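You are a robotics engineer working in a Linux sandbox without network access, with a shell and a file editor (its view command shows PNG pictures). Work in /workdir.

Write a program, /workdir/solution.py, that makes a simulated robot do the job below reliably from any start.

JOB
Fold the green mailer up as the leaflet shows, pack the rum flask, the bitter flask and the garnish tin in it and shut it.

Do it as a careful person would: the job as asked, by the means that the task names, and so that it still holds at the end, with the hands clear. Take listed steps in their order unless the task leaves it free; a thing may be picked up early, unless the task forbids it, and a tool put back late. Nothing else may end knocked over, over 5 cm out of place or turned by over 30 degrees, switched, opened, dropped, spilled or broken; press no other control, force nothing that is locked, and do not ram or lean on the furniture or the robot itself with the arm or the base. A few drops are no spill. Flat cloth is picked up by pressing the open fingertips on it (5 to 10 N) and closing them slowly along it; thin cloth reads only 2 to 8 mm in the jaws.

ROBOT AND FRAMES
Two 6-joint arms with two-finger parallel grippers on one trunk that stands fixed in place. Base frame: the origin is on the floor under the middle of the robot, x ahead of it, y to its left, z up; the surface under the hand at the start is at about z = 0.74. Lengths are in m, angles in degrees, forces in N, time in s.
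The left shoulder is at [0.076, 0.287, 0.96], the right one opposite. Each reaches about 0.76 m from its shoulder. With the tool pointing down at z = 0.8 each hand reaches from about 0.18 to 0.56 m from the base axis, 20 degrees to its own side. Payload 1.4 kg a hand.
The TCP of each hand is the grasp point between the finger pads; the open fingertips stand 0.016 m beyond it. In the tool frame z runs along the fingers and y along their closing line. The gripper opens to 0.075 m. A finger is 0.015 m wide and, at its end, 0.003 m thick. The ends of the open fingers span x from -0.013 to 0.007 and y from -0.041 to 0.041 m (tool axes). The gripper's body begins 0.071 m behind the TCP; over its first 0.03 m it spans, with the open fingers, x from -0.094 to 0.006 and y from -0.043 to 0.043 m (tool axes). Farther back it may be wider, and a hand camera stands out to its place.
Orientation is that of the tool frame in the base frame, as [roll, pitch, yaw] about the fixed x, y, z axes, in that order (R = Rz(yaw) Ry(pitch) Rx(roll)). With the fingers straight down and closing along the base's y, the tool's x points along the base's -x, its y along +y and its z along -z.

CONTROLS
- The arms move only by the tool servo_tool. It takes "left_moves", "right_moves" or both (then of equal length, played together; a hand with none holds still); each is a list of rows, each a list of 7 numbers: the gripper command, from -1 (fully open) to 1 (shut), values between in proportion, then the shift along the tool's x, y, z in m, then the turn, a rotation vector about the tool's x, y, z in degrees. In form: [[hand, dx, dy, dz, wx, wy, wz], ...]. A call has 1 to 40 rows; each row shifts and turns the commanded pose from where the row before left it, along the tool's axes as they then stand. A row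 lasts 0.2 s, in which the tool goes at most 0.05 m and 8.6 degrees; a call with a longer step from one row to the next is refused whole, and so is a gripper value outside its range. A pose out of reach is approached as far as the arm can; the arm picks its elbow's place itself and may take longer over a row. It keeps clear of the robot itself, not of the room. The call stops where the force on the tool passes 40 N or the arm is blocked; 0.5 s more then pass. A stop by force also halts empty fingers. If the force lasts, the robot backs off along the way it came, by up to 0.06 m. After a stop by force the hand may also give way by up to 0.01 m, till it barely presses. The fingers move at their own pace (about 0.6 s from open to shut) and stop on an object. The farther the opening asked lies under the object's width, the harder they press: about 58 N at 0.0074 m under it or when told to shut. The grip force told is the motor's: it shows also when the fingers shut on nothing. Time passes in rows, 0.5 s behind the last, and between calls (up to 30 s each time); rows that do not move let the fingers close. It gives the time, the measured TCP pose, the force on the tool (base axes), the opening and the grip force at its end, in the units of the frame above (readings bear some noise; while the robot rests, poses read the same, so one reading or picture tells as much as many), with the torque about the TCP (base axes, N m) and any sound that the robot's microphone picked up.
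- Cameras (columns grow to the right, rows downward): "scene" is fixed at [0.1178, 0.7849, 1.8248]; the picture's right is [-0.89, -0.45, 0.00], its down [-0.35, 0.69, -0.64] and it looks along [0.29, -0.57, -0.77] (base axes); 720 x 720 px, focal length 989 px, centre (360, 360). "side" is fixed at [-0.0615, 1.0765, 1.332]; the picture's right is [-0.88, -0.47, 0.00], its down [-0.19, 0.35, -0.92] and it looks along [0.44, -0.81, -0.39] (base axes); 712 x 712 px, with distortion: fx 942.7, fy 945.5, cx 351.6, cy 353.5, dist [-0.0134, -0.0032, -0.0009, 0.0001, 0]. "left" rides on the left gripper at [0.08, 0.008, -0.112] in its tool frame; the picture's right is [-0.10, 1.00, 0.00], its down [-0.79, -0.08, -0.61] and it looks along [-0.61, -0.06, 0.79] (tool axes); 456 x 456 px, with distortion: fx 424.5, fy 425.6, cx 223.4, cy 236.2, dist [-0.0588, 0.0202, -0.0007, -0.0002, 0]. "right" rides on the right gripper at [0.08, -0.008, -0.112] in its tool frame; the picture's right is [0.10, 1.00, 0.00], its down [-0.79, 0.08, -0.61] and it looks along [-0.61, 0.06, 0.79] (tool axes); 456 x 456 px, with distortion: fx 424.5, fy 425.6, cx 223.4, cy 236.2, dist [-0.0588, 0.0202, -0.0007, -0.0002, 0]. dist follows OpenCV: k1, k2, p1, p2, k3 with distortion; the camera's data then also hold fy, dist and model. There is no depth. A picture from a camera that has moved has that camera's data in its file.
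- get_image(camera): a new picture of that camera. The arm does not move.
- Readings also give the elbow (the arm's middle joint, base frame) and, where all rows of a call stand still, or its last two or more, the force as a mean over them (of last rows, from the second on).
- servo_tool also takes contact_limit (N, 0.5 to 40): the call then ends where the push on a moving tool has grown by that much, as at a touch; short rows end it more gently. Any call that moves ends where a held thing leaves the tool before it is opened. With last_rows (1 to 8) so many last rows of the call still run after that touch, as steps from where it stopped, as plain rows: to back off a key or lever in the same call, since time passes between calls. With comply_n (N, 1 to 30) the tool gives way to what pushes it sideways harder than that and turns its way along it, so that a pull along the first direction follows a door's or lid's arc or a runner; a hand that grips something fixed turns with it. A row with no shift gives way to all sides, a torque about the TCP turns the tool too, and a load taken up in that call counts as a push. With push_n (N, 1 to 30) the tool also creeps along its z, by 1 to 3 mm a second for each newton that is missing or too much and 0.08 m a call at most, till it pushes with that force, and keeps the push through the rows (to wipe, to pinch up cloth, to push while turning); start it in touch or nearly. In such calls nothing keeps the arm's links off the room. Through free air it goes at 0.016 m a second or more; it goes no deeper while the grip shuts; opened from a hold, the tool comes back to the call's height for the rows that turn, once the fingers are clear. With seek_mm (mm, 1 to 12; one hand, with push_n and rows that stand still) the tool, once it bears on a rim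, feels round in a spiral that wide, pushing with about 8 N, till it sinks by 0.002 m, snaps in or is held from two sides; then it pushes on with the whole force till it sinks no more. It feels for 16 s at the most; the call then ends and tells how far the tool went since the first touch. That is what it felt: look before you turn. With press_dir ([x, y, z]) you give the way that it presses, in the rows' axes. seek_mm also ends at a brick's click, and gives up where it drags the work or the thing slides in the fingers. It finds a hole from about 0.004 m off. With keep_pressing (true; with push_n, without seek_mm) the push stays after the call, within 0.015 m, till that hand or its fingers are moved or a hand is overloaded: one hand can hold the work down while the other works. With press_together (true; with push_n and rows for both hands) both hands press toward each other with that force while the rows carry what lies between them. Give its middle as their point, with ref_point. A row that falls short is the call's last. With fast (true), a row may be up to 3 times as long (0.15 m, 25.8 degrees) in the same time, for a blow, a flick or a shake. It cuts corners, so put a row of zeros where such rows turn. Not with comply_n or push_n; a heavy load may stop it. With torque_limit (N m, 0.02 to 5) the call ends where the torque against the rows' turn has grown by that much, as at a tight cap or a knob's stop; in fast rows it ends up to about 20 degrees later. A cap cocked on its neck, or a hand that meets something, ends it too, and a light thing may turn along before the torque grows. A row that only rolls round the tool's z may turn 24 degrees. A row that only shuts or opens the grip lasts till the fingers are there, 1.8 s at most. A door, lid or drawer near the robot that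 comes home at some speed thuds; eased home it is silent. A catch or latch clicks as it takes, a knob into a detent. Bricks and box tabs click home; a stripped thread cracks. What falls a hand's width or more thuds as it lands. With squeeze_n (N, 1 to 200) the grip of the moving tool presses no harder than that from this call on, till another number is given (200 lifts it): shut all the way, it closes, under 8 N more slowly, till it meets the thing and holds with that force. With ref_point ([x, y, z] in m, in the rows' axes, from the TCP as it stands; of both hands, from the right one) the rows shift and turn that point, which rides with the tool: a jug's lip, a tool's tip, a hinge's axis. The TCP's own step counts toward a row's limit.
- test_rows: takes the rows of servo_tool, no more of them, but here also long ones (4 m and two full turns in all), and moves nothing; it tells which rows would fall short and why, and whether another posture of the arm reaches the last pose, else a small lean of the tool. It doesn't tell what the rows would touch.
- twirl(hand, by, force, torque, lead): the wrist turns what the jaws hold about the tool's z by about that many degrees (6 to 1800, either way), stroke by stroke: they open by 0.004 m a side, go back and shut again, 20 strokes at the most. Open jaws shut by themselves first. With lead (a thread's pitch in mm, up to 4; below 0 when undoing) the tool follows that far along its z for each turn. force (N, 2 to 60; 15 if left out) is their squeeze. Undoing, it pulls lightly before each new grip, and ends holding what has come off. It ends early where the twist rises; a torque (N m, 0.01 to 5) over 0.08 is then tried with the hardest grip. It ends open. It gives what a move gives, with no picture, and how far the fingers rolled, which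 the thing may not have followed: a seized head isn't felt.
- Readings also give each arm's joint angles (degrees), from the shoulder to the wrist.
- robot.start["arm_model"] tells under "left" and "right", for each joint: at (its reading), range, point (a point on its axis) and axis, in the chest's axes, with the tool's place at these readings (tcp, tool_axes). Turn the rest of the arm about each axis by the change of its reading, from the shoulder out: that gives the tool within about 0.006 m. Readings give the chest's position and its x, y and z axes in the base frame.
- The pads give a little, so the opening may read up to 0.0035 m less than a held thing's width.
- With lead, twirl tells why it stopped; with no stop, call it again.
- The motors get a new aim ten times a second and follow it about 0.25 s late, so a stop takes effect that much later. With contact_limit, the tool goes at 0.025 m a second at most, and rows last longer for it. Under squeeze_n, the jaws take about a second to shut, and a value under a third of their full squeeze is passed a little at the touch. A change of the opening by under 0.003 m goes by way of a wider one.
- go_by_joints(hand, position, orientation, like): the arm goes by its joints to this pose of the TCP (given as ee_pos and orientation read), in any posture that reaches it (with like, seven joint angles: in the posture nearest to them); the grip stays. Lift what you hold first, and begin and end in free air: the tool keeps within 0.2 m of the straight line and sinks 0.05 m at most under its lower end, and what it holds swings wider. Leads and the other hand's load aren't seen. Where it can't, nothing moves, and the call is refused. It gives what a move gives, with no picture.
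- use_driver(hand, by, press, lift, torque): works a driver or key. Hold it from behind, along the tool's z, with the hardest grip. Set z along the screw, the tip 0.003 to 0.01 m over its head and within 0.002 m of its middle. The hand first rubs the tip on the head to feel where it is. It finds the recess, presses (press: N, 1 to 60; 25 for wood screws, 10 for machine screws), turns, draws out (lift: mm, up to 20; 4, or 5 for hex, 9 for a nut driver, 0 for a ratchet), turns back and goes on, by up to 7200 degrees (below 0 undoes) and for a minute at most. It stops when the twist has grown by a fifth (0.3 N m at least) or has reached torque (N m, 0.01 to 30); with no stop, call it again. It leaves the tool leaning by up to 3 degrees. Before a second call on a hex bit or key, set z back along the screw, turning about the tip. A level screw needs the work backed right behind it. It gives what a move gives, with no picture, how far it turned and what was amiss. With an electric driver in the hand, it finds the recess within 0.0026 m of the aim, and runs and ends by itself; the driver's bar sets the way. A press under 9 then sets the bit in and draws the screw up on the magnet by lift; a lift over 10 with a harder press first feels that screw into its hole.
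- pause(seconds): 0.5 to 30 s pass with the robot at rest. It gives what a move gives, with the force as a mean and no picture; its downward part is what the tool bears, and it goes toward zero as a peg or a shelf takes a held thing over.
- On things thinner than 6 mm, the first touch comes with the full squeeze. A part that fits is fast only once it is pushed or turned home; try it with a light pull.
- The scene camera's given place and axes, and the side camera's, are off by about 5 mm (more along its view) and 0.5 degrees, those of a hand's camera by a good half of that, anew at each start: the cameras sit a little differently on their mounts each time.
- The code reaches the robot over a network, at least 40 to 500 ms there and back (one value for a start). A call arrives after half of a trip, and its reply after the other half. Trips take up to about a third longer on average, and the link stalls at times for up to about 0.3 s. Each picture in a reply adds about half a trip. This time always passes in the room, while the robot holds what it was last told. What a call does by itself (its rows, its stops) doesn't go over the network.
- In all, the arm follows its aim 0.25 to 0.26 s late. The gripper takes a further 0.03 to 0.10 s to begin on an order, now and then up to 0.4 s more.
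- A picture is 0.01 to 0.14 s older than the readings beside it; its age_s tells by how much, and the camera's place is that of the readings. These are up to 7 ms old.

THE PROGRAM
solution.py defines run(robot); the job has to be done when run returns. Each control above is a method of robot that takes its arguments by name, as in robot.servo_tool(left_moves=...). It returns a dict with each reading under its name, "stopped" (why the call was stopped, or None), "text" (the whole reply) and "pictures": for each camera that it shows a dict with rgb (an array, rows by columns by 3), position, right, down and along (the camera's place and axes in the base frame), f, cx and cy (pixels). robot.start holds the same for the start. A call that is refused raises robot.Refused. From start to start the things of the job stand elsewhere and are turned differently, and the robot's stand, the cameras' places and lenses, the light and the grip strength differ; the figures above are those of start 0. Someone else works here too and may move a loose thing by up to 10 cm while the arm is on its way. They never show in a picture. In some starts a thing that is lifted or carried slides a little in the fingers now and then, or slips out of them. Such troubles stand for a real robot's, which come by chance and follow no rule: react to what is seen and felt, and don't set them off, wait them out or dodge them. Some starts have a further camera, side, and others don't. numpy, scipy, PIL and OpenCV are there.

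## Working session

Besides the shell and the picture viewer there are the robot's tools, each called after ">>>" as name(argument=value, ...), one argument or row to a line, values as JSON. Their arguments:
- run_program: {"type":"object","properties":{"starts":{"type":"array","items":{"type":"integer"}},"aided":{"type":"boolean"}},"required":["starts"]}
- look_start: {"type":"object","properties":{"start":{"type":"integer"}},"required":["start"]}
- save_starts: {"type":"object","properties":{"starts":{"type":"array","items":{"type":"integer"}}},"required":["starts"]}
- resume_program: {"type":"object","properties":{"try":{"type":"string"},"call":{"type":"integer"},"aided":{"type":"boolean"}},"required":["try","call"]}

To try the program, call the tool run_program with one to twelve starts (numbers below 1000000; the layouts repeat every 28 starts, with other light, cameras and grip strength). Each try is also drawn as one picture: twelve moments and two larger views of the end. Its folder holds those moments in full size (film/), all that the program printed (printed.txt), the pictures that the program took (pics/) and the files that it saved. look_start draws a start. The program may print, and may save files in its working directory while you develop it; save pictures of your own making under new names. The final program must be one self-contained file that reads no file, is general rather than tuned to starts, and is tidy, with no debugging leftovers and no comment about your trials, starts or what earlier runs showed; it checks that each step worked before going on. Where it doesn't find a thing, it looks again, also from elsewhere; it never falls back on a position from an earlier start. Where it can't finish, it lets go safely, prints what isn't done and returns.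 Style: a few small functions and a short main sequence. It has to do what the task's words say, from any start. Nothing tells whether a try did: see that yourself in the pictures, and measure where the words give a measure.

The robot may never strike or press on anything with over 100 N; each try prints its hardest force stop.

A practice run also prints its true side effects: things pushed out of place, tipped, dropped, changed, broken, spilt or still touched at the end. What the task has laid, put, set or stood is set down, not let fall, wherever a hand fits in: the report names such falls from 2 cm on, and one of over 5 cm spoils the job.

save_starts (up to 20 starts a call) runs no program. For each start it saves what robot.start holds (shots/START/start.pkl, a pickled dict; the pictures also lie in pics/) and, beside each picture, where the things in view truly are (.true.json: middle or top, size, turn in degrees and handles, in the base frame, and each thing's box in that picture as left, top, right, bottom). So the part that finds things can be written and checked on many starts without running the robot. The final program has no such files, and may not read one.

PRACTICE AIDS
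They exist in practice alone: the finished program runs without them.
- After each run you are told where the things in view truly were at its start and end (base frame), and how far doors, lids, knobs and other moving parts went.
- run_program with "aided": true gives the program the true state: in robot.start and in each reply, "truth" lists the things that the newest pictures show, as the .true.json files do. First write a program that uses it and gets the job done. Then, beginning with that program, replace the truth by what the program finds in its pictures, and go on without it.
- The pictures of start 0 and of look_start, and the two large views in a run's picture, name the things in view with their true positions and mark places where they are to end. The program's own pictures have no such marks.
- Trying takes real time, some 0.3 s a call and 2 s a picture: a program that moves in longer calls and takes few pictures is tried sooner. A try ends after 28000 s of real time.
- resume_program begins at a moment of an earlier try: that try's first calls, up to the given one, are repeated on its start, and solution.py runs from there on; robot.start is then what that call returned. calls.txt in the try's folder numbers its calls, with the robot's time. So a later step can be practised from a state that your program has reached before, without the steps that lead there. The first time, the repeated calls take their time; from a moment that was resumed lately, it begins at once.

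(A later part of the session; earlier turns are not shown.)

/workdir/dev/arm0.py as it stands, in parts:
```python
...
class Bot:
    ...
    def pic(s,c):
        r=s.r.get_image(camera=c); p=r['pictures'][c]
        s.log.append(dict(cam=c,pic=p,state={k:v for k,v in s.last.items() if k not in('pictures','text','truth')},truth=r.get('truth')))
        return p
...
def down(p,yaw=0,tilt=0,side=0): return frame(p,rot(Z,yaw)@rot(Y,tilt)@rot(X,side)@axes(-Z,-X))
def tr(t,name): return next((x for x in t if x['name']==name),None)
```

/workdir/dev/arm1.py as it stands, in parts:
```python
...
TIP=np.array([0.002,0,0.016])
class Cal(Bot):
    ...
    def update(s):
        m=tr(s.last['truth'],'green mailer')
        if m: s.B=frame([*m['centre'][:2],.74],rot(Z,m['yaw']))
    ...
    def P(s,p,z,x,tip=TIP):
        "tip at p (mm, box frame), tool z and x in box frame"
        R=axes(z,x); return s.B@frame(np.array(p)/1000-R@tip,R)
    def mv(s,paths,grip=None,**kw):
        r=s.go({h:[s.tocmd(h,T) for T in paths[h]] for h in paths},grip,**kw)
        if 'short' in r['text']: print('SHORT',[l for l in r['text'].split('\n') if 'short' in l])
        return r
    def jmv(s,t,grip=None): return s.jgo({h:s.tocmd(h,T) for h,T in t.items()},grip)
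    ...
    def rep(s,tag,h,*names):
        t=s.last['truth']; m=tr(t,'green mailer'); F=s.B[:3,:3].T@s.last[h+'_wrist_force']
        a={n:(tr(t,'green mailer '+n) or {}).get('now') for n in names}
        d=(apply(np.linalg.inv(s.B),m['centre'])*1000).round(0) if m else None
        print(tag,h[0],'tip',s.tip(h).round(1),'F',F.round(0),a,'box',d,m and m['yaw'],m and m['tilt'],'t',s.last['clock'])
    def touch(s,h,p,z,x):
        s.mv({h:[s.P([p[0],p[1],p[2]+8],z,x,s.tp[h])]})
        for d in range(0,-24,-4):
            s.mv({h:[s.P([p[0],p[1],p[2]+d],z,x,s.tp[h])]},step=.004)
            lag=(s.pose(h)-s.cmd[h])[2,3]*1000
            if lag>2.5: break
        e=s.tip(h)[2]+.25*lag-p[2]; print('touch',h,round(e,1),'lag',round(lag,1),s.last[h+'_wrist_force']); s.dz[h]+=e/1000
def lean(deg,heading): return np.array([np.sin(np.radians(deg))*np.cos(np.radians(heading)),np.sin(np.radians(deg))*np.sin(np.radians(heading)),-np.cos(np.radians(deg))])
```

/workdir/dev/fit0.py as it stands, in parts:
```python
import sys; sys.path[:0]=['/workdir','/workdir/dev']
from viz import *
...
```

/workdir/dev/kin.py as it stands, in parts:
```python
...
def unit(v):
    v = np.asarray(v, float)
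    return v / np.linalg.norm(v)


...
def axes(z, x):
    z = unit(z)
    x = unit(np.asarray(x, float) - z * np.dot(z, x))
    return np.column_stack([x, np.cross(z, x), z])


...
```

>>> run_program(
  starts=[26],
  aided=true,
)

```text
start 26: the program ran to its end; ended at 67 s after 55 calls; force stops 0; side effects: gift box is still touched; picture: runs/008_start26/film.png
truly, at the start (base frame, m): green mailer middle [0.434, 0.072, 0.741], turned -97.0 degrees; rum flask middle [0.603, -0.36, 0.76], turned 101.0 degrees; green mailer inside top [0.437, 0.071, 0.743], turned -97.0 degrees; bitter flask middle [0.585, -0.27, 0.76], turned 97.0 degrees; garnish tin middle [0.567, -0.18, 0.759], turned 104.0 degrees; green mailer front wall middle [0.346, 0.082, 0.741], turned to 0.0 degrees (shut 90.0, open 0.0); green mailer right front ear middle [0.334, -0.038, 0.741], turned to -0.0 degrees (shut 90.0, open 0.0); green mailer left front ear middle [0.361, 0.201, 0.741], turned to -0.0 degrees (shut 90.0, open 0.0); green mailer right outer wall middle [0.419, -0.058, 0.741], turned to -0.0 degrees (shut 90.0, open 0.0); green mailer right wall top middle [0.415, -0.092, 0.741], turned to 0.0 degrees (shut 90.0, open 0.0); green mailer right inner wall middle [0.411, -0.126, 0.741], turned to 0.0 degrees (shut 90.0, open 0.0); green mailer left outer wall middle [0.448, 0.201, 0.741], turned to -0.0 degrees (shut 90.0, open 0.0); green mailer back wall middle [0.521, 0.062, 0.741], turned to -0.0 degrees (shut 90.0, open 0.0); green mailer right back ear middle [0.506, -0.057, 0.741], turned to 0.0 degrees (shut 90.0, open 0.0); green mailer left wall top middle [0.452, 0.235, 0.741], turned to 0.0 degrees (shut 90.0, open 0.0); green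 mailer left inner wall middle [0.456, 0.269, 0.741], turned to 0.0 degrees (shut 90.0, open 0.0)
truly, at the end (base frame, m): green mailer middle [0.437, 0.074, 0.741], turned -98.0 degrees; rum flask middle [0.603, -0.36, 0.76], turned 101.0 degrees; green mailer inside top [0.441, 0.073, 0.743], turned -98.0 degrees; bitter flask middle [0.585, -0.27, 0.76], turned 97.0 degrees; garnish tin middle [0.567, -0.18, 0.759], turned 104.0 degrees; green mailer right outer wall middle [0.418, -0.055, 0.742], turned to 0.0 degrees (shut 90.0, open 0.0); green mailer right back ear middle [0.506, -0.057, 0.742], turned to 0.0 degrees (shut 90.0, open 0.0); green mailer front wall middle [0.35, 0.086, 0.742], turned to 1.2 degrees (shut 90.0, open 0.0); green mailer right wall top middle [0.414, -0.089, 0.742], turned to -0.0 degrees (shut 90.0, open 0.0); green mailer back wall middle [0.524, 0.062, 0.741], turned to 0.0 degrees (shut 90.0, open 0.0); green mailer left front ear middle [0.368, 0.205, 0.742], turned to 0.0 degrees (shut 90.0, open 0.0); green mailer right inner wall middle [0.409, -0.123, 0.742], turned to -0.0 degrees (shut 90.0, open 0.0); green mailer right front ear middle [0.334, -0.033, 0.742], turned to 0.0 degrees (shut 90.0, open 0.0); green mailer right lid wing middle [0.594, -0.06, 0.741], turned to 0.0 degrees (shut 90.0, open 0.0); green mailer left outer wall middle [0.455, 0.203, 0.742], turned to -0.0 degrees (shut 90.0, open 0.0); green mailer lid middle [0.609, 0.05, 0.742], turned to -0.0 degrees (shut 90.0, open 0.0)
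truly, parts that move: green mailer front wall turns from 90 (shut) to 0 (open) degrees: 0 at the start, 0 to 1.5 on the way, 1.2 at the end; green mailer right front ear turns from 90 (shut) to 0 (open) degrees: -0 at the start, -0 to -0 on the way, 0 at the end; green mailer left front ear turns from 90 (shut) to 0 (open) degrees: -0 at the start, -0 to -0 on the way, 0 at the end; green mailer right outer wall turns from 90 (shut) to 0 (open) degrees: -0 at the start, -0 to -0 on the way, 0 at the end; green mailer right wall top turns from 90 (shut) to 0 (open) degrees: 0 at the start, 0 to 0 on the way, -0 at the end; green mailer right inner wall turns from 90 (shut) to 0 (open) degrees: 0 at the start, 0 to 0 on the way, -0 at the end; green mailer left outer wall turns from 90 (shut) to 0 (open) degrees: -0 at the start, -0 to -0 on the way, -0 at the end; green mailer back wall turns from 90 (shut) to 0 (open) degrees: -0 at the start, -0 to -0 on the way, 0 at the end
6.6] F [ 0.  0. -1.] {'front wall': 1.3} box [ 0. -0.  1.] -97.0 0 t 17.1
up l tip [ -39.  -112.1   18.5] F [ 2.  1. -1.] {'front wall': 1.3} box [ 0. -0.  1.] -97.0 0 t 19.2
out l tip [ -40.  -134.1   19.9] F [ 2.  3. -2.] {'front wall': 1.3} box [ 0. -0.  1.] -97.0 0 t 20.1
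== 1 12
touch left 0.5 lag 3.6 [-4.9, 0.7, 16.4]
in l tip [ -41.5 -127.    -0.4] F [ 2. -8. 10.] {'front wall': 1.3} box [ 0. -0.  1.] -97.0 0 t 26.2
up l tip [ -40.7 -118.2    1.7] F [ 2.  2. -2.] {'front wall': 1.3} box [ 0. -0.  1.] -97.0 0 t 27.6
up l tip [ -39.5 -116.1    6.3] F [ 1.  1. -1.] {'front wall': 1.3} box [-1. -0.  1.] -97.0 0 t 28.8
up l tip [ -39.6 -112.5   19.2] F [ 1.  0. -1.] {'front wall': 1.3} box [-1. -0.  1.] -97.0 0 t 30.9
out l tip [ -40.7 -134.9   20.2] F [ 2.  3. -3.] {'front wall': 1.3} box [-1. -0.  1.] -97.0 0 t 31.8
== -1 8
touch left -0.2 lag 3.0 [-2.5, 1.6, 13.3]
in l tip [ -42.1 -118.2    0.3] F [-1. -3.  1.] {'front wall': 1.2} box [-0.  1.  1.] -97.0 0 t 37.8
up l tip [ -42.7 -118.     1.9] F [ 0.  2. -1.] {'front wall': 1.5} box [-0.  1.  1.] -97.0 0 t 39.1
up l tip [ -41.6 -115.1    7. ] F [-0. -0. -3.] {'front wall': 1.3} box [-0.  1.  1.] -97.0 0 t 40.4
up l tip [ -41.4 -111.4   17.9] F [ 0. -1. -1.] {'front wall': 1.3} box [-0.  1.  1.] -97.0 0 t 42.4
out l tip [ -42.4 -134.7   20.3] F [ 2.  4. -2.] {'front wall': 1.3} box [-0.  1.  1.] -97.0 0 t 43.3
== -1 25
touch left 1.4 lag 4.2 [-4.7, -0.1, 17.5]
in l tip [ -43.3 -123.7   -0.6] F [ 2. -4.  9.] {'front wall': 1.3} box [0. 0. 1.] -97.0 0 t 49.5
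up l tip [ -41.9 -120.2    1.2] F [-1. -0. -2.] {'front wall': 1.3} box [0. 0. 1.] -97.0 0 t 50.8
up l tip [ -40.2 -115.8    7.4] F [ 3.  2. -3.] {'front wall': 1.3} box [0. 0. 1.] -97.0 0 t 52.1
up l tip [ -40.8 -112.8   19.1] F [-0. -1. -1.] {'front wall': 1.3} box [0. 0. 1.] -97.0 0 t 54.2
out l tip [ -43.3 -134.8   20.4] F [ 1.  3. -1.] {'front wall': 1.3} box [0. 0. 1.] -97.0 0 t 55.1
== -1 50
touch left 1.3 lag 4.3 [-14.0, 2.5, 17.1]
in l tip [-4.430e+01 -1.176e+02  1.000e-01] F [-1. -6.  4.] {'front wall': -0.0} box [-1.  1.  1.] -98.0 0 t 61.5
up l tip [ -44.4 -117.5    1.2] F [ 0. -1. -2.] {'front wall': 0.6} box [-1.  2.  1.] -98.0 0 t 62.8
up l tip [ -41.8 -115.1    8.1] F [ 1.  0. -4.] {'front wall': 1.2} box [-1.  2.  1.] -98.0 0 t 64.1
up l tip [ -43.3 -111.9   20.7] F [ 1. -0. -3.] {'front wall': 1.2} box [-1.  2.  1.] -98.0 0 t 66.2
out l tip [ -42.6 -133.9   21.5] F [-1.  1. -4.] {'front wall': 1.2} box [-1.  2.  1.] -98.0 0 t 67.2
```

```bash
cd /workdir; head -7 runs/008_start26/printed.txt; python3 -c "
import cv2,glob,numpy as np
fs=sorted(f for f in glob.glob('runs/008_start26/pics/*left.png') if '000_' not in f)
cv2.imwrite('/tmp/m.png',np.hstack([cv2.resize(cv2.imread(f)[110:260,(150 if i<2 else 260):(300 if i<2 else 410)],None,fx=2,fy=2,interpolation=cv2.INTER_CUBIC) for i,f in enumerate(fs)]))"
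```

```text
touch right 1.1 lag 4.0 [-3.2, -2.6, 6.1]
hold r tip [73.9 27.6  0.6] F [ 5.  0. 11.] {} box [ 0. -0.  1.] -97.0 0 t 8.4
== 1 0
touch left -0.4 lag 2.9 [-1.7, 0.3, 9.1]
in l tip [ -41.7 -119.3    0.4] F [-1. -4.  1.] {'front wall': 0.1} box [ 0. -0.  1.] -97.0 0 t 14.5
up l tip [ -41.4 -119.     1.9] F [-0. -2. -1.] {'front wall': 0.7} box [ 0. -0.  1.] -97.0 0 t 15.9
up l tip [ -40.3 -116.1    6.6] F [ 0.  0. -1.] {'front wall': 1.3} box [ 0. -0.  1.] -97.0 0 t 17.1
```

View /tmp/m.png

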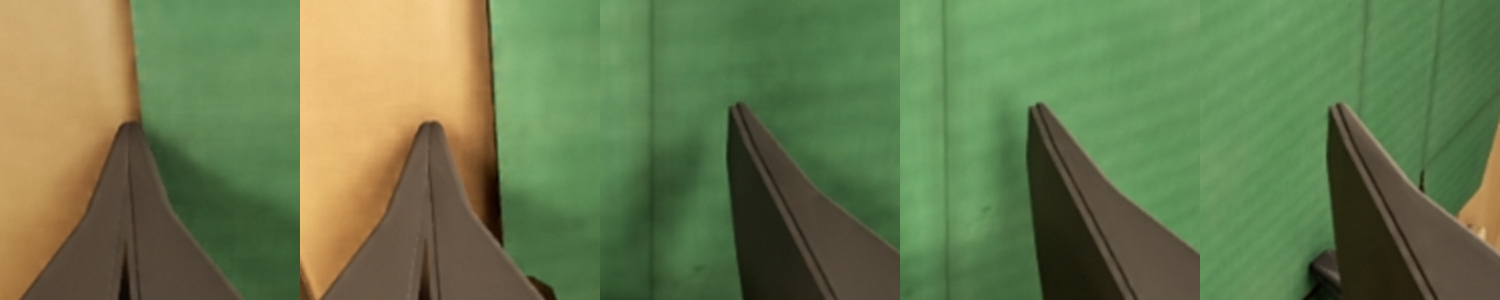

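```bash
cd /workdir; python3 - <<'E'
s=open('dev/arm1.py').read()
s=s.replace("""print(tag,h[0],'tip',s.tip(h).round(1),'F',F.round(0),a,'box',d,m and m['yaw'],m and m['tilt'],'t',s.last['clock'])""","""print(tag,h[0],' '.join('%.1f'%v for v in s.tip(h)),'F',' '.join('%.0f'%v for v in F),'w %.1f/%.0f'%(s.last[h+'_gripper_width']*1000,s.last[h+'_finger_force']),list(a.values()),'box',m and (' '.join('%.0f'%v for v in d),m['yaw'],m['tilt']))""")
open('dev/arm1.py','w').write(s)
E
cat > solution.py <<'E'
import sys; sys.path[:0]=['/workdir/dev']
from arm1 import *
def run(robot):
    b=Cal(robot)
    zr,xr=lean(25,170),[0,-1,0]
    zl,xl=unit([0,.3,-1]),[-1,0,0]
    b.jmv({'right':b.P([75,30,80],zr,xr),'left':b.P([-50,-130,80],zl,xl)},{'left':1,'right':1})
    b.touch('right',[75,30,2.8],zr,xr); b.mv({'right':[b.P([75,30,-12],zr,xr)]}); b.rep('hold','right')
    arc=lambda a,r,x=-40:[x,-56.5-r*np.cos(np.radians(a)),.5+r*np.sin(np.radians(a))]
    for g,tilt in ((1,0),(-1,8),(-1,45)):
        zl=lean(tilt,90); R=axes(zl,xl); sg=-np.sign(R[1,1])
        tip=np.array([.002,sg*.0375,.016]) if g<0 else TIP+[0,-sg*.002,0]
        b.tp['left']=tip; P=lambda p:b.P(p,zl,xl,tip); b.update()
        print('==',g,tilt)
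        b.mv({'left':[P([-40,-124,30])]},{'left':g})
        b.touch('left',[-40,-124,0],zl,xl)
        b.mv({'left':[P(arc(0,68)),P(arc(0,50))]},step=.003); b.rep('in','left','front wall'); b.pic('left')
        for a in (2,4,7,12,20):
            b.mv({'left':[P(arc(a,50))]},step=.002); b.rep('up','left','front wall')
        b.mv({'left':[P(arc(15,80))]}); b.rep('out','left','front wall')
        if tr(b.last['truth'],'green mailer front wall')['now']>5: break
    b.pic('side')
E
```

```text
(no output)
```

>>> run_program(
  starts=[26],
  aided=true,
)

```text
start 26: the program ran to its end; ended at 55 s after 46 calls; force stops 6, the hardest at 53 N; side effects: gift box is still touched; picture: runs/009_start26/film.png
truly, at the start (base frame, m): green mailer middle [0.434, 0.072, 0.741], turned -97.0 degrees; rum flask middle [0.603, -0.36, 0.76], turned 101.0 degrees; green mailer inside top [0.437, 0.071, 0.743], turned -97.0 degrees; bitter flask middle [0.585, -0.27, 0.76], turned 97.0 degrees; garnish tin middle [0.567, -0.18, 0.759], turned 104.0 degrees; green mailer front wall middle [0.346, 0.082, 0.741], turned to 0.0 degrees (shut 90.0, open 0.0); green mailer right front ear middle [0.334, -0.038, 0.741], turned to -0.0 degrees (shut 90.0, open 0.0); green mailer left front ear middle [0.361, 0.201, 0.741], turned to -0.0 degrees (shut 90.0, open 0.0); green mailer right outer wall middle [0.419, -0.058, 0.741], turned to -0.0 degrees (shut 90.0, open 0.0); green mailer right wall top middle [0.415, -0.092, 0.741], turned to 0.0 degrees (shut 90.0, open 0.0); green mailer right inner wall middle [0.411, -0.126, 0.741], turned to 0.0 degrees (shut 90.0, open 0.0); green mailer left outer wall middle [0.448, 0.201, 0.741], turned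 to -0.0 degrees (shut 90.0, open 0.0); green mailer back wall middle [0.521, 0.062, 0.741], turned to -0.0 degrees (shut 90.0, open 0.0); green mailer right back ear middle [0.506, -0.057, 0.741], turned to 0.0 degrees (shut 90.0, open 0.0); green mailer left wall top middle [0.452, 0.235, 0.741], turned to 0.0 degrees (shut 90.0, open 0.0); green mailer left inner wall middle [0.456, 0.269, 0.741], turned to 0.0 degrees (shut 90.0, open 0.0)
truly, at the end (base frame, m): green mailer middle [0.447, 0.074, 0.742], turned -101.0 degrees; rum flask middle [0.603, -0.36, 0.76], turned 101.0 degrees; green mailer inside top [0.451, 0.073, 0.743], turned -101.0 degrees; bitter flask middle [0.585, -0.27, 0.76], turned 97.0 degrees; garnish tin middle [0.567, -0.18, 0.759], turned 104.0 degrees; green mailer right outer wall middle [0.423, -0.054, 0.742], turned to 0.0 degrees (shut 90.0, open 0.0); green mailer right back ear middle [0.51, -0.06, 0.742], turned to 0.0 degrees (shut 90.0, open 0.0); green mailer front wall middle [0.361, 0.09, 0.742], turned to 0.2 degrees (shut 90.0, open 0.0); green mailer right wall top middle [0.417, -0.088, 0.742], turned to -0.0 degrees (shut 90.0, open 0.0); green mailer back wall middle [0.534, 0.057, 0.741], turned to -0.0 degrees (shut 90.0, open 0.0); green mailer left front ear middle [0.384, 0.207, 0.742], turned to -0.0 degrees (shut 90.0, open 0.0); green mailer right front ear middle [0.34, -0.028, 0.742], turned to 0.0 degrees (shut 90.0, open 0.0); green mailer right inner wall middle [0.411, -0.122, 0.742], turned to -0.0 degrees (shut 90.0, open 0.0); green mailer right lid wing middle [0.599, -0.067, 0.742], turned to 0.0 degrees (shut 90.0, open 0.0); green mailer left outer wall middle [0.471, 0.201, 0.742], turned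 to 0.0 degrees (shut 90.0, open 0.0); green mailer lid middle [0.619, 0.042, 0.741], turned to 0.0 degrees (shut 90.0, open 0.0)
truly, parts that move: green mailer front wall turns from 90 (shut) to 0 (open) degrees: 0 at the start, 0 to 2.9 on the way, 0.2 at the end; green mailer right front ear turns from 90 (shut) to 0 (open) degrees: -0 at the start, -0 to -0 on the way, 0 at the end; green mailer left front ear turns from 90 (shut) to 0 (open) degrees: -0 at the start, -0 to -0 on the way, -0 at the end; green mailer right outer wall turns from 90 (shut) to 0 (open) degrees: -0 at the start, -0 to -0 on the way, 0 at the end; green mailer right wall top turns from 90 (shut) to 0 (open) degrees: 0 at the start, 0 to 0 on the way, -0 at the end; green mailer right inner wall turns from 90 (shut) to 0 (open) degrees: 0 at the start, 0 to 0 on the way, -0 at the end; green mailer left outer wall turns from 90 (shut) to 0 (open) degrees: -0 at the start, -0 to -0 on the way, 0 at the end; green mailer back wall turns from 90 (shut) to 0 (open) degrees: -0 at the start, -0 to -0 on the way, -0 at the end
touch right 1.0 lag 3.9 [-2.4, -2.2, 6.1]
hold r 73.7 27.1 -0.8 F 9 -2 18 w 0.0/40 [] box ('0 -0 1', -97.0, 0)
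== 1 0
touch left -0.5 lag 2.8 [-2.9, 1.1, 9.6]
in l -43.3 -117.0 0.9 F -1 -4 1 w 0.0/40 [0.0] box ('-1 1 1', -98.0, 0)
up l -43.4 -117.0 1.6 F -1 -4 -0 w 0.0/41 [0.4] box ('-1 2 1', -98.0, 0)
up l -43.3 -117.0 3.0 F 0 -1 -2 w 0.0/41 [1.4] box ('-1 2 1', -98.0, 0)
up l -43.7 -116.5 4.9 F 0 1 -2 w 0.0/41 [2.9] box ('-1 2 1', -98.0, 0)
up l -39.6 -108.5 9.2 F 1 -0 -1 w 0.0/41 [1.2] box ('-1 2 1', -98.0, 0)
up l -38.9 -105.2 16.3 F -0 -0 -2 w 0.0/41 [1.2] box ('-1 2 1', -98.0, 0)
out l -39.0 -134.5 20.1 F 2 4 -3 w 0.0/41 [1.2] box ('-1 2 1', -98.0, 0)
== -1 8
touch left 0.2 lag 3.3 [-2.6, 0.8, 11.0]
in l -43.6 -115.9 0.9 F -2 -4 -0 w 75.0/0 [0.8] box ('-1 2 1', -99.0, 0)
up l -43.8 -115.8 1.9 F 1 -1 0 w 75.0/0 [1.6] box ('-2 2 1', -99.0, 0)
up l -43.3 -115.9 2.4 F -1 -2 -2 w 75.0/0 [2.0] box ('-2 2 1', -99.0, 0)
up l -41.0 -109.3 6.2 F 1 -0 -2 w 75.0/0 [1.3] box ('-2 2 1', -99.0, 0)
up l -39.2 -106.5 9.5 F 0 1 -1 w 75.0/0 [1.3] box ('-2 2 1', -99.0, 0)
up l -39.6 -103.9 16.7 F 0 -0 -1 w 75.0/0 [1.3] box ('-2 2 1', -99.0, 0)
out l -40.9 -134.1 21.3 F 1 3 -2 w 75.0/0 [1.3] box ('-2 2 1', -99.0, 0)
== -1 45
STOP stopped in row 1 (left hand): the force on the tool passed its limit at 42 N (the readings
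STOP stopped in row 3 (left hand): the force on the tool passed its limit at 50 N (the readings
STOP stopped in row 3 (left hand): the force on the tool passed its limit at 52 N (the readings
STOP stopped in row 3 (left hand): the force on the tool passed its limit at 53 N (the readings
STOP stopped in row 4 (left hand): the force on the tool passed its limit at 52 N (the readings
touch left 3.0 lag 0.0 [-5.0, -1.9, 5.7]
STOP stopped in row 9 (left hand): the force on the tool passed its limit at 50 N (the readings
in l -42.4 -123.2 -0.6 F 2 -5 8 w 74.7/0 [1.2] box ('0 0 1', -99.0, 0)
up l -41.7 -108.4 2.0 F 2 1 -2 w 75.1/0 [0.2] box ('-0 9 2', -101.0, 0)
up l -40.3 -107.4 3.8 F 0 0 -1 w 75.1/0 [0.2] box ('-0 9 2', -101.0, 0)
up l -40.0 -106.7 7.1 F 1 0 -3 w 75.1/0 [0.2] box ('-0 9 2', -101.0, 0)
up l -39.9 -106.0 11.2 F -1 0 -2 w 75.1/0 [0.2] box ('-0 9 2', -101.0, 0)
up l -40.4 -104.3 18.0 F 1 0 1 w 75.1/0 [0.2] box ('-0 9 2', -101.0, 0)
out l -39.5 -133.4 21.5 F 2 2 -4 w 75.1/0 [0.2] box ('-0 9 2', -101.0, 0)
```

```bash
cd /workdir; cat > solution.py <<'E'
import sys; sys.path[:0]=['/workdir/dev']
from arm1 import *
G=lambda w:1-2*w/75
def run(robot):
    b=Cal(robot)
    xl=[-1,0,0]; sg=np.sign(axes(-Z,xl)[1,1])
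    def P(p,tilt,w): return b.P(p,lean(tilt,90),xl,np.array([.002,sg*w/2000,.016]))
    b.jmv({'right':down([.3,-.25,.95]),'left':P([-20,-50,60],2,75)},{'left':-1})
    b.tp['left']=np.array([.002,sg*.0375,.016])
    b.touch('left',[-20,-50,2.8],lean(4,90),xl); b.rep('t','left')
    b.mv({'left':[P([-20,-50,6],2,75)]});b.mv({'left':[P([-20,-50,-4],2,75)]},step=.003); b.rep('pin','left','front wall'); b.pic('left')
    b.mv({'left':[P([-20,-50,-4],2,68)]*5},{'left':G(62)},squeeze_n=10); b.rep('sq','left','front wall'); b.pic('left')
    for t in (0,-3,-6,-10,-20,-30):
        b.mv({'left':[P([-20,-50,-4],t,68)]},turn=2); b.rep('rot%d'%t,'left','front wall')
    b.pic('left');b.pic('side')
    b.mv({'left':[P([-20,-50,-4],-30,68)]*3},{'left':-1}); b.rep('open','left','front wall')
E
```

```text
(no output)
```

>>> run_program(
  starts=[26],
  aided=true,
)

```text
start 26: the program ran to its end; ended at 22 s after 18 calls; force stops 0; side effects: gift box is still touched; picture: runs/010_start26/film.png
truly, at the start (base frame, m): green mailer middle [0.434, 0.072, 0.741], turned -97.0 degrees; rum flask middle [0.603, -0.36, 0.76], turned 101.0 degrees; green mailer inside top [0.437, 0.071, 0.743], turned -97.0 degrees; bitter flask middle [0.585, -0.27, 0.76], turned 97.0 degrees; garnish tin middle [0.567, -0.18, 0.759], turned 104.0 degrees; green mailer front wall middle [0.346, 0.082, 0.741], turned to 0.0 degrees (shut 90.0, open 0.0); green mailer right front ear middle [0.334, -0.038, 0.741], turned to -0.0 degrees (shut 90.0, open 0.0); green mailer left front ear middle [0.361, 0.201, 0.741], turned to -0.0 degrees (shut 90.0, open 0.0); green mailer right outer wall middle [0.419, -0.058, 0.741], turned to -0.0 degrees (shut 90.0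, open 0.0); green mailer right wall top middle [0.415, -0.092, 0.741], turned to 0.0 degrees (shut 90.0, open 0.0); green mailer right inner wall middle [0.411, -0.126, 0.741], turned to 0.0 degrees (shut 90.0, open 0.0); green mailer left outer wall middle [0.448, 0.201, 0.741], turned to -0.0 degrees (shut 90.0, open 0.0); green mailer back wall middle [0.521, 0.062, 0.741], turned to -0.0 degrees (shut 90.0, open 0.0); green mailer right back ear middle [0.506, -0.057, 0.741], turned to 0.0 degrees (shut 90.0, open 0.0); green mailer left wall top middle [0.452, 0.235, 0.741], turned to 0.0 degrees (shut 90.0, open 0.0); green mailer left inner wall middle [0.456, 0.269, 0.741], turned to 0.0 degrees (shut 90.0, open 0.0)
truly, at the end (base frame, m): green mailer middle [0.435, 0.072, 0.742], turned -97.0 degrees; rum flask middle [0.603, -0.36, 0.76], turned 101.0 degrees; green mailer inside top [0.439, 0.071, 0.743], turned -97.0 degrees; bitter flask middle [0.585, -0.27, 0.76], turned 97.0 degrees; garnish tin middle [0.567, -0.18, 0.759], turned 104.0 degrees; green mailer front wall middle [0.348, 0.082, 0.742], turned to 0.0 degrees (shut 90.0, open 0.0); green mailer left front ear middle [0.363, 0.201, 0.742], turned to 0.0 degrees (shut 90.0, open 0.0); green mailer left outer wall middle [0.45, 0.201, 0.742], turned to 0.1 degrees (shut 90.0, open 0.0); green mailer right front ear middle [0.335, -0.037, 0.742], turned to 0.0 degrees (shut 90.0, open 0.0); green mailer left wall top middle [0.454, 0.235, 0.742], turned to -0.0 degrees (shut 90.0, open 0.0); green mailer back wall middle [0.522, 0.061, 0.742], turned to -0.0 degrees (shut 90.0, open 0.0); green mailer right outer wall middle [0.42, -0.057, 0.742], turned to 0.0 degrees (shut 90.0, open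 0.0); green mailer left back ear middle [0.535, 0.181, 0.742], turned to 0.0 degrees (shut 90.0, open 0.0); green mailer left inner wall middle [0.458, 0.269, 0.742], turned to -0.0 degrees (shut 90.0, open 0.0); green mailer right wall top middle [0.416, -0.092, 0.742], turned to -0.0 degrees (shut 90.0, open 0.0); green mailer right back ear middle [0.507, -0.058, 0.742], turned to 0.0 degrees (shut 90.0, open 0.0)
truly, parts that move: green mailer front wall turns from 90 (shut) to 0 (open) degrees: 0 at the start, 0 to 8.1 on the way, 0 at the end; green mailer right front ear turns from 90 (shut) to 0 (open) degrees: -0 at the start, -0 to -0 on the way, 0 at the end; green mailer left front ear turns from 90 (shut) to 0 (open) degrees: -0 at the start, -0 to -0 on the way, 0 at the end; green mailer right outer wall turns from 90 (shut) to 0 (open) degrees: -0 at the start, -0 to -0 on the way, 0 at the end; green mailer right wall top turns from 90 (shut) to 0 (open) degrees: 0 at the start, 0 to 0 on the way, -0 at the end; green mailer right inner wall turns from 90 (shut) to 0 (open) degrees: 0 at the start, 0 to 0 on the way, 0 at the end; green mailer left outer wall turns from 90 (shut) to 0 (open) degrees: -0 at the start, -0 to 0.1 on the way, 0.1 at the end; green mailer back wall turns from 90 (shut) to 0 (open) degrees: -0 at the start, -0.1 to -0 on the way, -0 at the end
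touch left 2.2 lag 5.1 [-1.5, -1.4, 12.4]
t l -20.0 -49.8 1.5 F 2 -1 12 w 75.1/0 [] box ('0 -0 1', -97.0, 0)
pin l -20.2 -50.1 -0.5 F -1 -2 7 w 75.2/0 [0.0] box ('0 -0 1', -97.0, 0)
sq l -21.8 -49.3 0.0 F 3 -0 8 w 63.2/4 [0.2] box ('1 1 2', -97.0, 0)
rot0 l -21.3 -49.5 -0.5 F 1 -5 6 w 63.2/4 [2.0] box ('1 1 2', -97.0, 0)
rot-3 l -21.6 -49.5 -1.0 F -1 -7 9 w 62.9/3 [5.4] box ('1 1 1', -97.0, 0)
rot-6 l -21.8 -50.0 -0.9 F -0 -5 7 w 62.9/3 [8.1] box ('1 1 1', -97.0, 0)
rot-10 l -22.0 -49.8 -1.1 F 0 -4 4 w 61.9/0 [0.0] box ('1 1 1', -97.0, 0)
rot-20 l -22.3 -50.8 -0.9 F 3 3 4 w 61.9/0 [0.0] box ('1 1 1', -97.0, 0)
rot-30 l -22.4 -52.3 -1.2 F -2 -7 3 w 61.9/0 [0.0] box ('1 1 2', -97.0, 0)
open l -23.1 -56.6 2.5 F 3 2 3 w 74.5/0 [0.0] box ('-0 1 2', -97.0, 0)
```

```bash
cd /workdir; cat > solution.py <<'E'
import sys; sys.path[:0]=['/workdir/dev']
from arm1 import *
G=lambda w:1-2*w/75
def run(robot):
    b=Cal(robot)
    xl=[-1,0,0]; sg=np.sign(axes(-Z,xl)[1,1])
    def P(p,tilt,w): return b.P(p,lean(tilt,90),xl,np.array([.002,sg*w/2000,.016]))
    zr,xr=lean(25,170),[0,-1,0]
    b.jmv({'right':b.P([75,30,80],zr,xr),'left':P([-40,-46,60],2,75)},{'left':-1,'right':1})
    b.touch('right',[75,30,2.8],zr,xr); b.mv({'right':[b.P([75,30,-4],zr,xr)]}); b.rep('hold','right')
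    b.tp['left']=np.array([.002,sg*.0375,.016]); b.dz['left']=.001
    b.mv({'left':[P([-40,-46,8],1,75)]});b.mv({'left':[P([-40,-46,-5],1,75)]},step=.003); b.rep('pin','left','front wall')
    b.mv({'left':[P([-40,-46,-5],1,72)]*5},{'left':G(60)},squeeze_n=5); b.rep('sq','left','front wall'); b.pic('left')
    for t in (-3,-10,-20,-30):
        b.mv({'left':[P([-40,-46,-5],t,70)]},turn=2); b.rep('rot%d'%t,'left','front wall')
    b.pic('side')
    b.mv({'left':[P([-40,-46,-5],-30,70)]*3},{'left':-1}); b.rep('open','left','front wall')
    b.mv({'left':[P([-40,-46,60],-30,70)]});b.rep('up','left','front wall')
    zl=lean(35,90); b.tp['left']=TIP
    arc=lambda a,r,x=-50:[x,-56.5-r*np.cos(np.radians(a)),r*np.sin(np.radians(a))]
    b.mv({'left':[b.P([-50,-135,60],zl,xl),b.P([-50,-135,4],zl,xl)]},{'left':1})
    for top in (45,70,90,120,150):
        b.mv({'left':[b.P(arc(a,48),zl,xl) for a in range(5,top+1,5)]},step=.01); b.rep('fold','left','front wall')
        if top>100: b.pic('side')
        b.mv({'left':[b.P(arc(a,48),zl,xl) for a in range(top,4,-10)]},step=.01); b.rep('rel','left','front wall')
        b.last=robot.pause(seconds=3); b.rep('wait','left','front wall')
    b.last=robot.pause(seconds=15); b.rep('wait','left','front wall')
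E
```

```text
(no output)
```

>>> run_program(
  starts=[26],
  aided=true,
)

```text
start 26: the program crashed; ended at 22 s after 15 calls; force stops 0; side effects: gift box is still touched; picture: runs/011_start26/film.png
truly, at the start (base frame, m): green mailer middle [0.434, 0.072, 0.741], turned -97.0 degrees; rum flask middle [0.603, -0.36, 0.76], turned 101.0 degrees; green mailer inside top [0.437, 0.071, 0.743], turned -97.0 degrees; bitter flask middle [0.585, -0.27, 0.76], turned 97.0 degrees; garnish tin middle [0.567, -0.18, 0.759], turned 104.0 degrees; green mailer front wall middle [0.346, 0.082, 0.741], turned to 0.0 degrees (shut 90.0, open 0.0); green mailer right front ear middle [0.334, -0.038, 0.741], turned to -0.0 degrees (shut 90.0, open 0.0); green mailer left front ear middle [0.361, 0.201, 0.741], turned to -0.0 degrees (shut 90.0, open 0.0); green mailer right outer wall middle [0.419, -0.058, 0.741], turned to -0.0 degrees (shut 90.0, open 0.0); green mailer right wall top middle [0.415, -0.092, 0.741], turned to 0.0 degrees (shut 90.0, open 0.0); green mailer right inner wall middle [0.411, -0.126, 0.741], turned to 0.0 degrees (shut 90.0, open 0.0); green mailer left outer wall middle [0.448, 0.201, 0.741], turned to -0.0 degrees (shut 90.0, open 0.0); green mailer back wall middle [0.521, 0.062, 0.741], turned to -0.0 degrees (shut 90.0, open 0.0); green mailer right back ear middle [0.506, -0.057, 0.741], turned to 0.0 degrees (shut 90.0, open 0.0); green mailer left wall top middle [0.452, 0.235, 0.741], turned to 0.0 degrees (shut 90.0, open 0.0); green mailer left inner wall middle [0.456, 0.269, 0.741], turned to 0.0 degrees (shut 90.0, open 0.0)
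truly, at the end (base frame, m): green mailer middle [0.433, 0.072, 0.741], turned -96.0 degrees; rum flask middle [0.603, -0.36, 0.76], turned 101.0 degrees; green mailer inside top [0.437, 0.071, 0.743], turned -96.0 degrees; bitter flask middle [0.585, -0.27, 0.76], turned 97.0 degrees; garnish tin middle [0.567, -0.18, 0.759], turned 104.0 degrees; green mailer front wall middle [0.346, 0.082, 0.742], turned to 0.1 degrees (shut 90.0, open 0.0); green mailer right outer wall middle [0.419, -0.057, 0.742], turned to 0.0 degrees (shut 90.0, open 0.0); green mailer right back ear middle [0.506, -0.057, 0.742], turned to 0.0 degrees (shut 90.0, open 0.0); green mailer right wall top middle [0.415, -0.092, 0.742], turned to -0.0 degrees (shut 90.0, open 0.0); green mailer left front ear middle [0.361, 0.201, 0.742], turned to 0.0 degrees (shut 90.0, open 0.0); green mailer back wall middle [0.521, 0.062, 0.741], turned to 0.0 degrees (shut 90.0, open 0.0); green mailer left outer wall middle [0.448, 0.201, 0.742], turned to 0.1 degrees (shut 90.0, open 0.0); green mailer right inner wall middle [0.411, -0.126, 0.742], turned to -0.0 degrees (shut 90.0, open 0.0); green mailer right front ear middle [0.334, -0.038, 0.742], turned to 0.0 degrees (shut 90.0, open 0.0); green mailer left wall top middle [0.452, 0.236, 0.742], turned to -0.0 degrees (shut 90.0, open 0.0); green mailer right lid wing middle [0.595, -0.057, 0.741], turned to 0.0 degrees (shut 90.0, open 0.0)
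truly, parts that move: green mailer front wall turns from 90 (shut) to 0 (open) degrees: 0 at the start, 0 to 5.2 on the way, 0.1 at the end; green mailer right front ear turns from 90 (shut) to 0 (open) degrees: -0 at the start, -0 to -0 on the way, 0 at the end; green mailer left front ear turns from 90 (shut) to 0 (open) degrees: -0 at the start, -0 to -0 on the way, 0 at the end; green mailer right outer wall turns from 90 (shut) to 0 (open) degrees: -0 at the start, -0 to -0 on the way, 0 at the end; green mailer right wall top turns from 90 (shut) to 0 (open) degrees: 0 at the start, 0 to 0 on the way, -0 at the end; green mailer right inner wall turns from 90 (shut) to 0 (open) degrees: 0 at the start, 0 to 0 on the way, -0 at the end; green mailer left outer wall turns from 90 (shut) to 0 (open) degrees: -0 at the start, -0 to 0.1 on the way, 0.1 at the end; green mailer back wall turns from 90 (shut) to 0 (open) degrees: -0 at the start, -0 to -0 on the way, 0 at the end
touch right 1.1 lag 4.0 [-1.7, -1.6, 3.0]
hold r 73.8 27.5 1.1 F 4 -4 7 w 0.1/38 [] box ('0 -0 1', -97.0, 0)
pin l -40.2 -46.0 0.2 F -1 -4 11 w 75.0/0 [0.0] box ('0 -0 1', -97.0, 0)
sq l -40.5 -46.0 -0.0 F 1 -6 13 w 72.9/7 [0.4] box ('0 -0 1', -97.0, 0)
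rot-3 l -40.7 -45.8 -0.1 F 2 -6 12 w 72.8/7 [5.2] box ('0 -0 1', -97.0, 0)
rot-10 l -40.7 -41.5 -1.2 F 1 0 9 w 58.0/0 [0.1] box ('0 -1 1', -96.0, 0)
rot-20 l -41.0 -43.6 -1.1 F 1 -2 6 w 59.4/0 [0.1] box ('0 -1 1', -96.0, 0)
rot-30 l -41.2 -44.4 -1.5 F -1 -2 7 w 59.2/0 [0.1] box ('0 -1 1', -96.0, 0)
open l -41.6 -50.2 2.7 F 2 -0 4 w 74.5/0 [0.1] box ('0 -1 1', -96.0, 0)
Traceback (most recent call last):
  File "solution.py", line 18, in run
    b.mv({'left':[P([-40,-46,60],-30,70)]});b.rep('up','left','front wall')
    ~~~~^^^^^^^^^^^^^^^^^^^^^^^^^^^^^^^^^^^
  File "/workdir/dev/arm1.py", line 19, in mv
    r=s.go({h:[s.tocmd(h,T) for T in paths[h]] for h in paths},grip,**kw)
               ~~~~~~~^^^^^
  File "/workdir/dev/arm1.py", line 11, in tocmd
    T=frame([0,0,s.dz[h]])@T; q=joints(h,T); assert q is not None and margin(h,T)>1,(h,q,T)
                                                    ^^^^^^^^^^^^^^^^^^^^^^^^^^^^^^^
AssertionError: ('left', array([ 31.28465142,  57.73883999,  59.56204668,  90.45526535,
        78.13332045, -68.65711567]), array([[ 1.21869343e-01,  8.59570182e-01, -4.96273076e-01,
         3.70829325e-01],
       [ 9.92546152e-01, -1.05541947e-01,  6.09346717e-02,
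         1.18041757e-01],
       [ 2.65143810e-17, -5.00000000e-01, -8.66025404e-01,
         8.32356406e-01],
       [ 0.00000000e+00,  0.00000000e+00,  0.00000000e+00,
         1.00000000e+00]]))
```

```bash
cd /workdir; cat > solution.py <<'E'
import sys; sys.path[:0]=['/workdir/dev']
from arm1 import *
G=lambda w:1-2*w/75
def run(robot):
    b=Cal(robot)
    xl=[-1,0,0]; sg=np.sign(axes(-Z,xl)[1,1])
    def P(p,tilt,w): return b.P(p,lean(tilt,90),xl,np.array([.002,sg*w/2000,.016]))
    b.jmv({'right':down([.3,-.25,.95]),'left':P([-40,-46,60],2,75)},{'left':-1,'right':1})
    b.tp['left']=np.array([.002,sg*.0375,.016]); b.dz['left']=.001
    for sq,dz in ((5,-5),(14,-10)):
        b.update()
        b.mv({'left':[P([-40,-46,8],1,75)]},{'left':-1});b.mv({'left':[P([-40,-46,dz],1,75)]},step=.003); b.rep('pin','left','front wall')
        b.mv({'left':[P([-40,-46,dz],1,72)]*5},{'left':G(60)},squeeze_n=sq); b.rep('sq','left','front wall')
        for t in (-1,-3,-5,-7,-9,-11,-14,-18,-22):
            b.mv({'left':[P([-40,-46,dz],t,72)]},turn=1); b.rep('rot%d'%t,'left','front wall')
            if t in(-3,-7,-11):b.pic('left')
            if b.last['left_gripper_width']<.062: break
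        b.mv({'left':[P([-40,-46,dz],t,70)]*3},{'left':-1}); b.rep('open','left','front wall')
        b.mv({'left':[P([-40,-46,30],t,70)]});b.rep('up','left','front wall')
        if tr(b.last['truth'],'green mailer front wall')['now']>5: break
E
```

```text
(no output)
```

>>> run_program(
  starts=[26],
  aided=true,
)

```text
start 26: the program ran to its end; ended at 35 s after 29 calls; force stops 0; side effects: none; picture: runs/012_start26/film.png
truly, at the start (base frame, m): green mailer middle [0.434, 0.072, 0.741], turned -97.0 degrees; rum flask middle [0.603, -0.36, 0.76], turned 101.0 degrees; green mailer inside top [0.437, 0.071, 0.743], turned -97.0 degrees; bitter flask middle [0.585, -0.27, 0.76], turned 97.0 degrees; garnish tin middle [0.567, -0.18, 0.759], turned 104.0 degrees; green mailer front wall middle [0.346, 0.082, 0.741], turned to 0.0 degrees (shut 90.0, open 0.0); green mailer right front ear middle [0.334, -0.038, 0.741], turned to -0.0 degrees (shut 90.0, open 0.0); green mailer left front ear middle [0.361, 0.201, 0.741], turned to -0.0 degrees (shut 90.0, open 0.0); green mailer right outer wall middle [0.419, -0.058, 0.741], turned to -0.0 degrees (shut 90.0, open 0.0); green mailer right wall top middle [0.415, -0.092, 0.741], turned to 0.0 degrees (shut 90.0, open 0.0); green mailer right inner wall middle [0.411, -0.126, 0.741], turned to 0.0 degrees (shut 90.0, open 0.0); green mailer left outer wall middle [0.448, 0.201, 0.741], turned to -0.0 degrees (shut 90.0, open 0.0); green mailer back wall middle [0.521, 0.062, 0.741], turned to -0.0 degrees (shut 90.0, open 0.0); green mailer right back ear middle [0.506, -0.057, 0.741], turned to 0.0 degrees (shut 90.0, open 0.0); green mailer left wall top middle [0.452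, 0.235, 0.741], turned to 0.0 degrees (shut 90.0, open 0.0); green mailer left inner wall middle [0.456, 0.269, 0.741], turned to 0.0 degrees (shut 90.0, open 0.0)
truly, at the end (base frame, m): green mailer middle [0.432, 0.072, 0.742], turned -96.0 degrees; rum flask middle [0.603, -0.36, 0.76], turned 101.0 degrees; green mailer inside top [0.436, 0.072, 0.743], turned -96.0 degrees; bitter flask middle [0.585, -0.27, 0.76], turned 97.0 degrees; garnish tin middle [0.567, -0.18, 0.759], turned 104.0 degrees; green mailer front wall middle [0.345, 0.082, 0.743], turned to 2.6 degrees (shut 90.0, open 0.0); green mailer left front ear middle [0.36, 0.201, 0.743], turned to 0.0 degrees (shut 90.0, open 0.0); green mailer left outer wall middle [0.447, 0.201, 0.742], turned to 0.1 degrees (shut 90.0, open 0.0); green mailer left wall top middle [0.451, 0.236, 0.742], turned to -0.0 degrees (shut 90.0, open 0.0); green mailer right front ear middle [0.333, -0.037, 0.743], turned to 0.0 degrees (shut 90.0, open 0.0); green mailer back wall middle [0.52, 0.062, 0.742], turned to -0.0 degrees (shut 90.0, open 0.0); green mailer left inner wall middle [0.455, 0.27, 0.742], turned to -0.0 degrees (shut 90.0, open 0.0); green mailer left back ear middle [0.532, 0.182, 0.742], turned to 0.0 degrees (shut 90.0, open 0.0); green mailer right outer wall middle [0.418, -0.057, 0.742], turned to 0.0 degrees (shut 90.0, open 0.0); green mailer right wall top middle [0.414, -0.092, 0.742], turned to -0.0 degrees (shut 90.0, open 0.0); green mailer right back ear middle [0.505, -0.057, 0.742], turned to 0.0 degrees (shut 90.0, open 0.0)
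truly, parts that move: green mailer front wall turns from 90 (shut) to 0 (open) degrees: 0 at the start, 0 to 17.5 on the way, 2.6 at the end; green mailer right front ear turns from 90 (shut) to 0 (open) degrees: -0 at the start, -0 to -0 on the way, 0 at the end; green mailer left front ear turns from 90 (shut) to 0 (open) degrees: -0 at the start, -0 to -0 on the way, 0 at the end; green mailer right outer wall turns from 90 (shut) to 0 (open) degrees: -0 at the start, -0 to -0 on the way, 0 at the end; green mailer right wall top turns from 90 (shut) to 0 (open) degrees: 0 at the start, 0 to 0 on the way, -0 at the end; green mailer right inner wall turns from 90 (shut) to 0 (open) degrees: 0 at the start, 0 to 0 on the way, 0 at the end; green mailer left outer wall turns from 90 (shut) to 0 (open) degrees: -0 at the start, -0 to 0.1 on the way, 0.1 at the end; green mailer back wall turns from 90 (shut) to 0 (open) degrees: -0 at the start, -0 to -0 on the way, -0 at the end
pin l -40.1 -46.0 0.1 F -1 -4 11 w 75.0/0 [0.0] box ('0 -0 1', -97.0, 0)
sq l -40.3 -46.0 -0.1 F 2 -5 12 w 73.4/9 [0.3] box ('0 -1 1', -97.0, 0)
rot-1 l -40.7 -46.0 -0.1 F 1 -6 12 w 73.3/8 [2.5] box ('0 -1 1', -97.0, 0)
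rot-3 l -40.6 -46.0 0.0 F 1 -5 11 w 73.2/8 [5.2] box ('0 -1 1', -97.0, 0)
rot-5 l -40.5 -46.1 0.1 F 1 -4 11 w 73.1/8 [7.3] box ('0 -0 1', -97.0, 0)
rot-7 l -40.6 -46.1 0.1 F 1 -5 10 w 73.0/6 [9.5] box ('0 -0 1', -97.0, 0)
rot-9 l -40.4 -42.1 -0.3 F 2 3 8 w 58.5/0 [0.1] box ('0 -2 1', -96.0, 0)
open l -40.9 -48.7 0.2 F 1 -4 12 w 74.3/0 [0.1] box ('0 -2 1', -96.0, 0)
up l -40.5 -44.4 29.0 F -1 -2 -1 w 74.6/0 [0.1] box ('0 -2 2', -96.0, 0)
pin l -41.5 -46.0 -1.1 F 1 -7 21 w 74.3/0 [0.1] box ('0 0 1', -96.0, 0)
sq l -41.6 -45.5 -0.9 F 3 -7 21 w 72.6/9 [0.2] box ('0 0 1', -96.0, 0)
rot-1 l -42.0 -45.4 -1.2 F 3 -7 21 w 72.6/9 [2.5] box ('0 0 1', -96.0, 0)
rot-3 l -41.9 -45.3 -1.0 F 3 -5 20 w 72.5/15 [5.1] box ('0 0 1', -96.0, 0)
rot-5 l -41.9 -45.5 -0.8 F 3 -5 18 w 72.4/15 [7.0] box ('0 0 1', -96.0, 0)
rot-7 l -42.2 -45.5 -0.9 F 3 -4 18 w 72.2/13 [9.6] box ('0 0 1', -96.0, 0)
rot-9 l -42.3 -45.3 -0.6 F 1 -4 18 w 71.9/13 [11.9] box ('0 0 1', -96.0, 0)
rot-11 l -42.2 -45.5 -0.7 F 3 -4 18 w 72.1/12 [14.1] box ('0 0 1', -96.0, 0)
rot-14 l -42.5 -45.8 -0.5 F 2 -4 16 w 71.7/11 [17.5] box ('0 0 1', -96.0, 0)
rot-18 l -42.5 -43.5 -2.0 F -0 -2 14 w 59.3/0 [2.6] box ('0 0 1', -96.0, 0)
open l -42.7 -49.3 0.0 F 2 -1 16 w 74.4/0 [2.6] box ('0 0 1', -96.0, 0)
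up l -41.1 -44.4 29.2 F 1 2 -2 w 75.1/0 [2.6] box ('0 0 2', -96.0, 0)
```

```bash
cd /workdir; cat > solution.py <<'E'
import sys; sys.path[:0]=['/workdir/dev']
from arm1 import *
G=lambda w:1-2*w/75
def run(robot):
    b=Cal(robot)
    xl=[-1,0,0]; sg=np.sign(axes(-Z,xl)[1,1])
    def P(p,tilt,w): return b.P(p,lean(tilt,90),xl,np.array([.002,sg*w/2000,.016]))
    b.jmv({'right':down([.3,-.25,.95]),'left':P([-40,-46,60],2,75)},{'left':-1,'right':1})
    b.tp['left']=np.array([.002,sg*.0375,.016]); b.dz['left']=.001
    sq,dz=20,-14
    b.mv({'left':[P([-40,-46,8],1,75)]},{'left':-1});b.mv({'left':[P([-40,-46,dz],1,75)]},step=.003); b.rep('pin','left','front wall')
    b.mv({'left':[P([-40,-46,dz],1,72)]*5},{'left':G(60)},squeeze_n=sq); b.rep('sq','left','front wall')
    for t in (-5,-12,-18,-24,-30):
        b.mv({'left':[P([-40,-46,dz],t,72)]},turn=1.5); b.rep('rot%d'%t,'left','front wall'); print('   ',b.last['left_torque'])
        if b.last['left_gripper_width']<.062: break
    b.mv({'left':[P([-40,-46,dz],t,70)]*3},{'left':-1}); b.rep('open','left','front wall')
    b.mv({'left':[P([-40,-46,10],t,70),P([-40,-46,50],0,70)]});b.rep('up','left','front wall')
    zr,xr=lean(25,170),[0,-1,0]
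    b.jmv({'right':b.P([75,-20,80],zr,xr)})
    b.mv({'right':[b.P([75,-20,10],zr,xr)]});b.mv({'right':[b.P([75,-20,-12],zr,xr)]},step=.004); b.rep('hold','right')
    zl=lean(35,90); b.tp['left']=TIP
    arc=lambda a,r,x=-50:[x,-56.5-r*np.cos(np.radians(a)),r*np.sin(np.radians(a))]
    b.mv({'left':[b.P([-50,-135,60],zl,xl),b.P([-50,-135,3],zl,xl)]},{'left':1},squeeze_n=200)
    for top in (45,90,120,150):
        b.mv({'left':[b.P(arc(a,48),zl,xl) for a in range(3,top+1,3)]},step=.01); b.rep('fold','left','front wall')
        if top>80: b.pic('side')
        b.mv({'left':[b.P(arc(a,48),zl,xl) for a in range(top,2,-6)]},step=.01); b.rep('rel','left','front wall')
    b.last=robot.pause(seconds=15); b.rep('wait','left','front wall')
E
```

```text
(no output)
```

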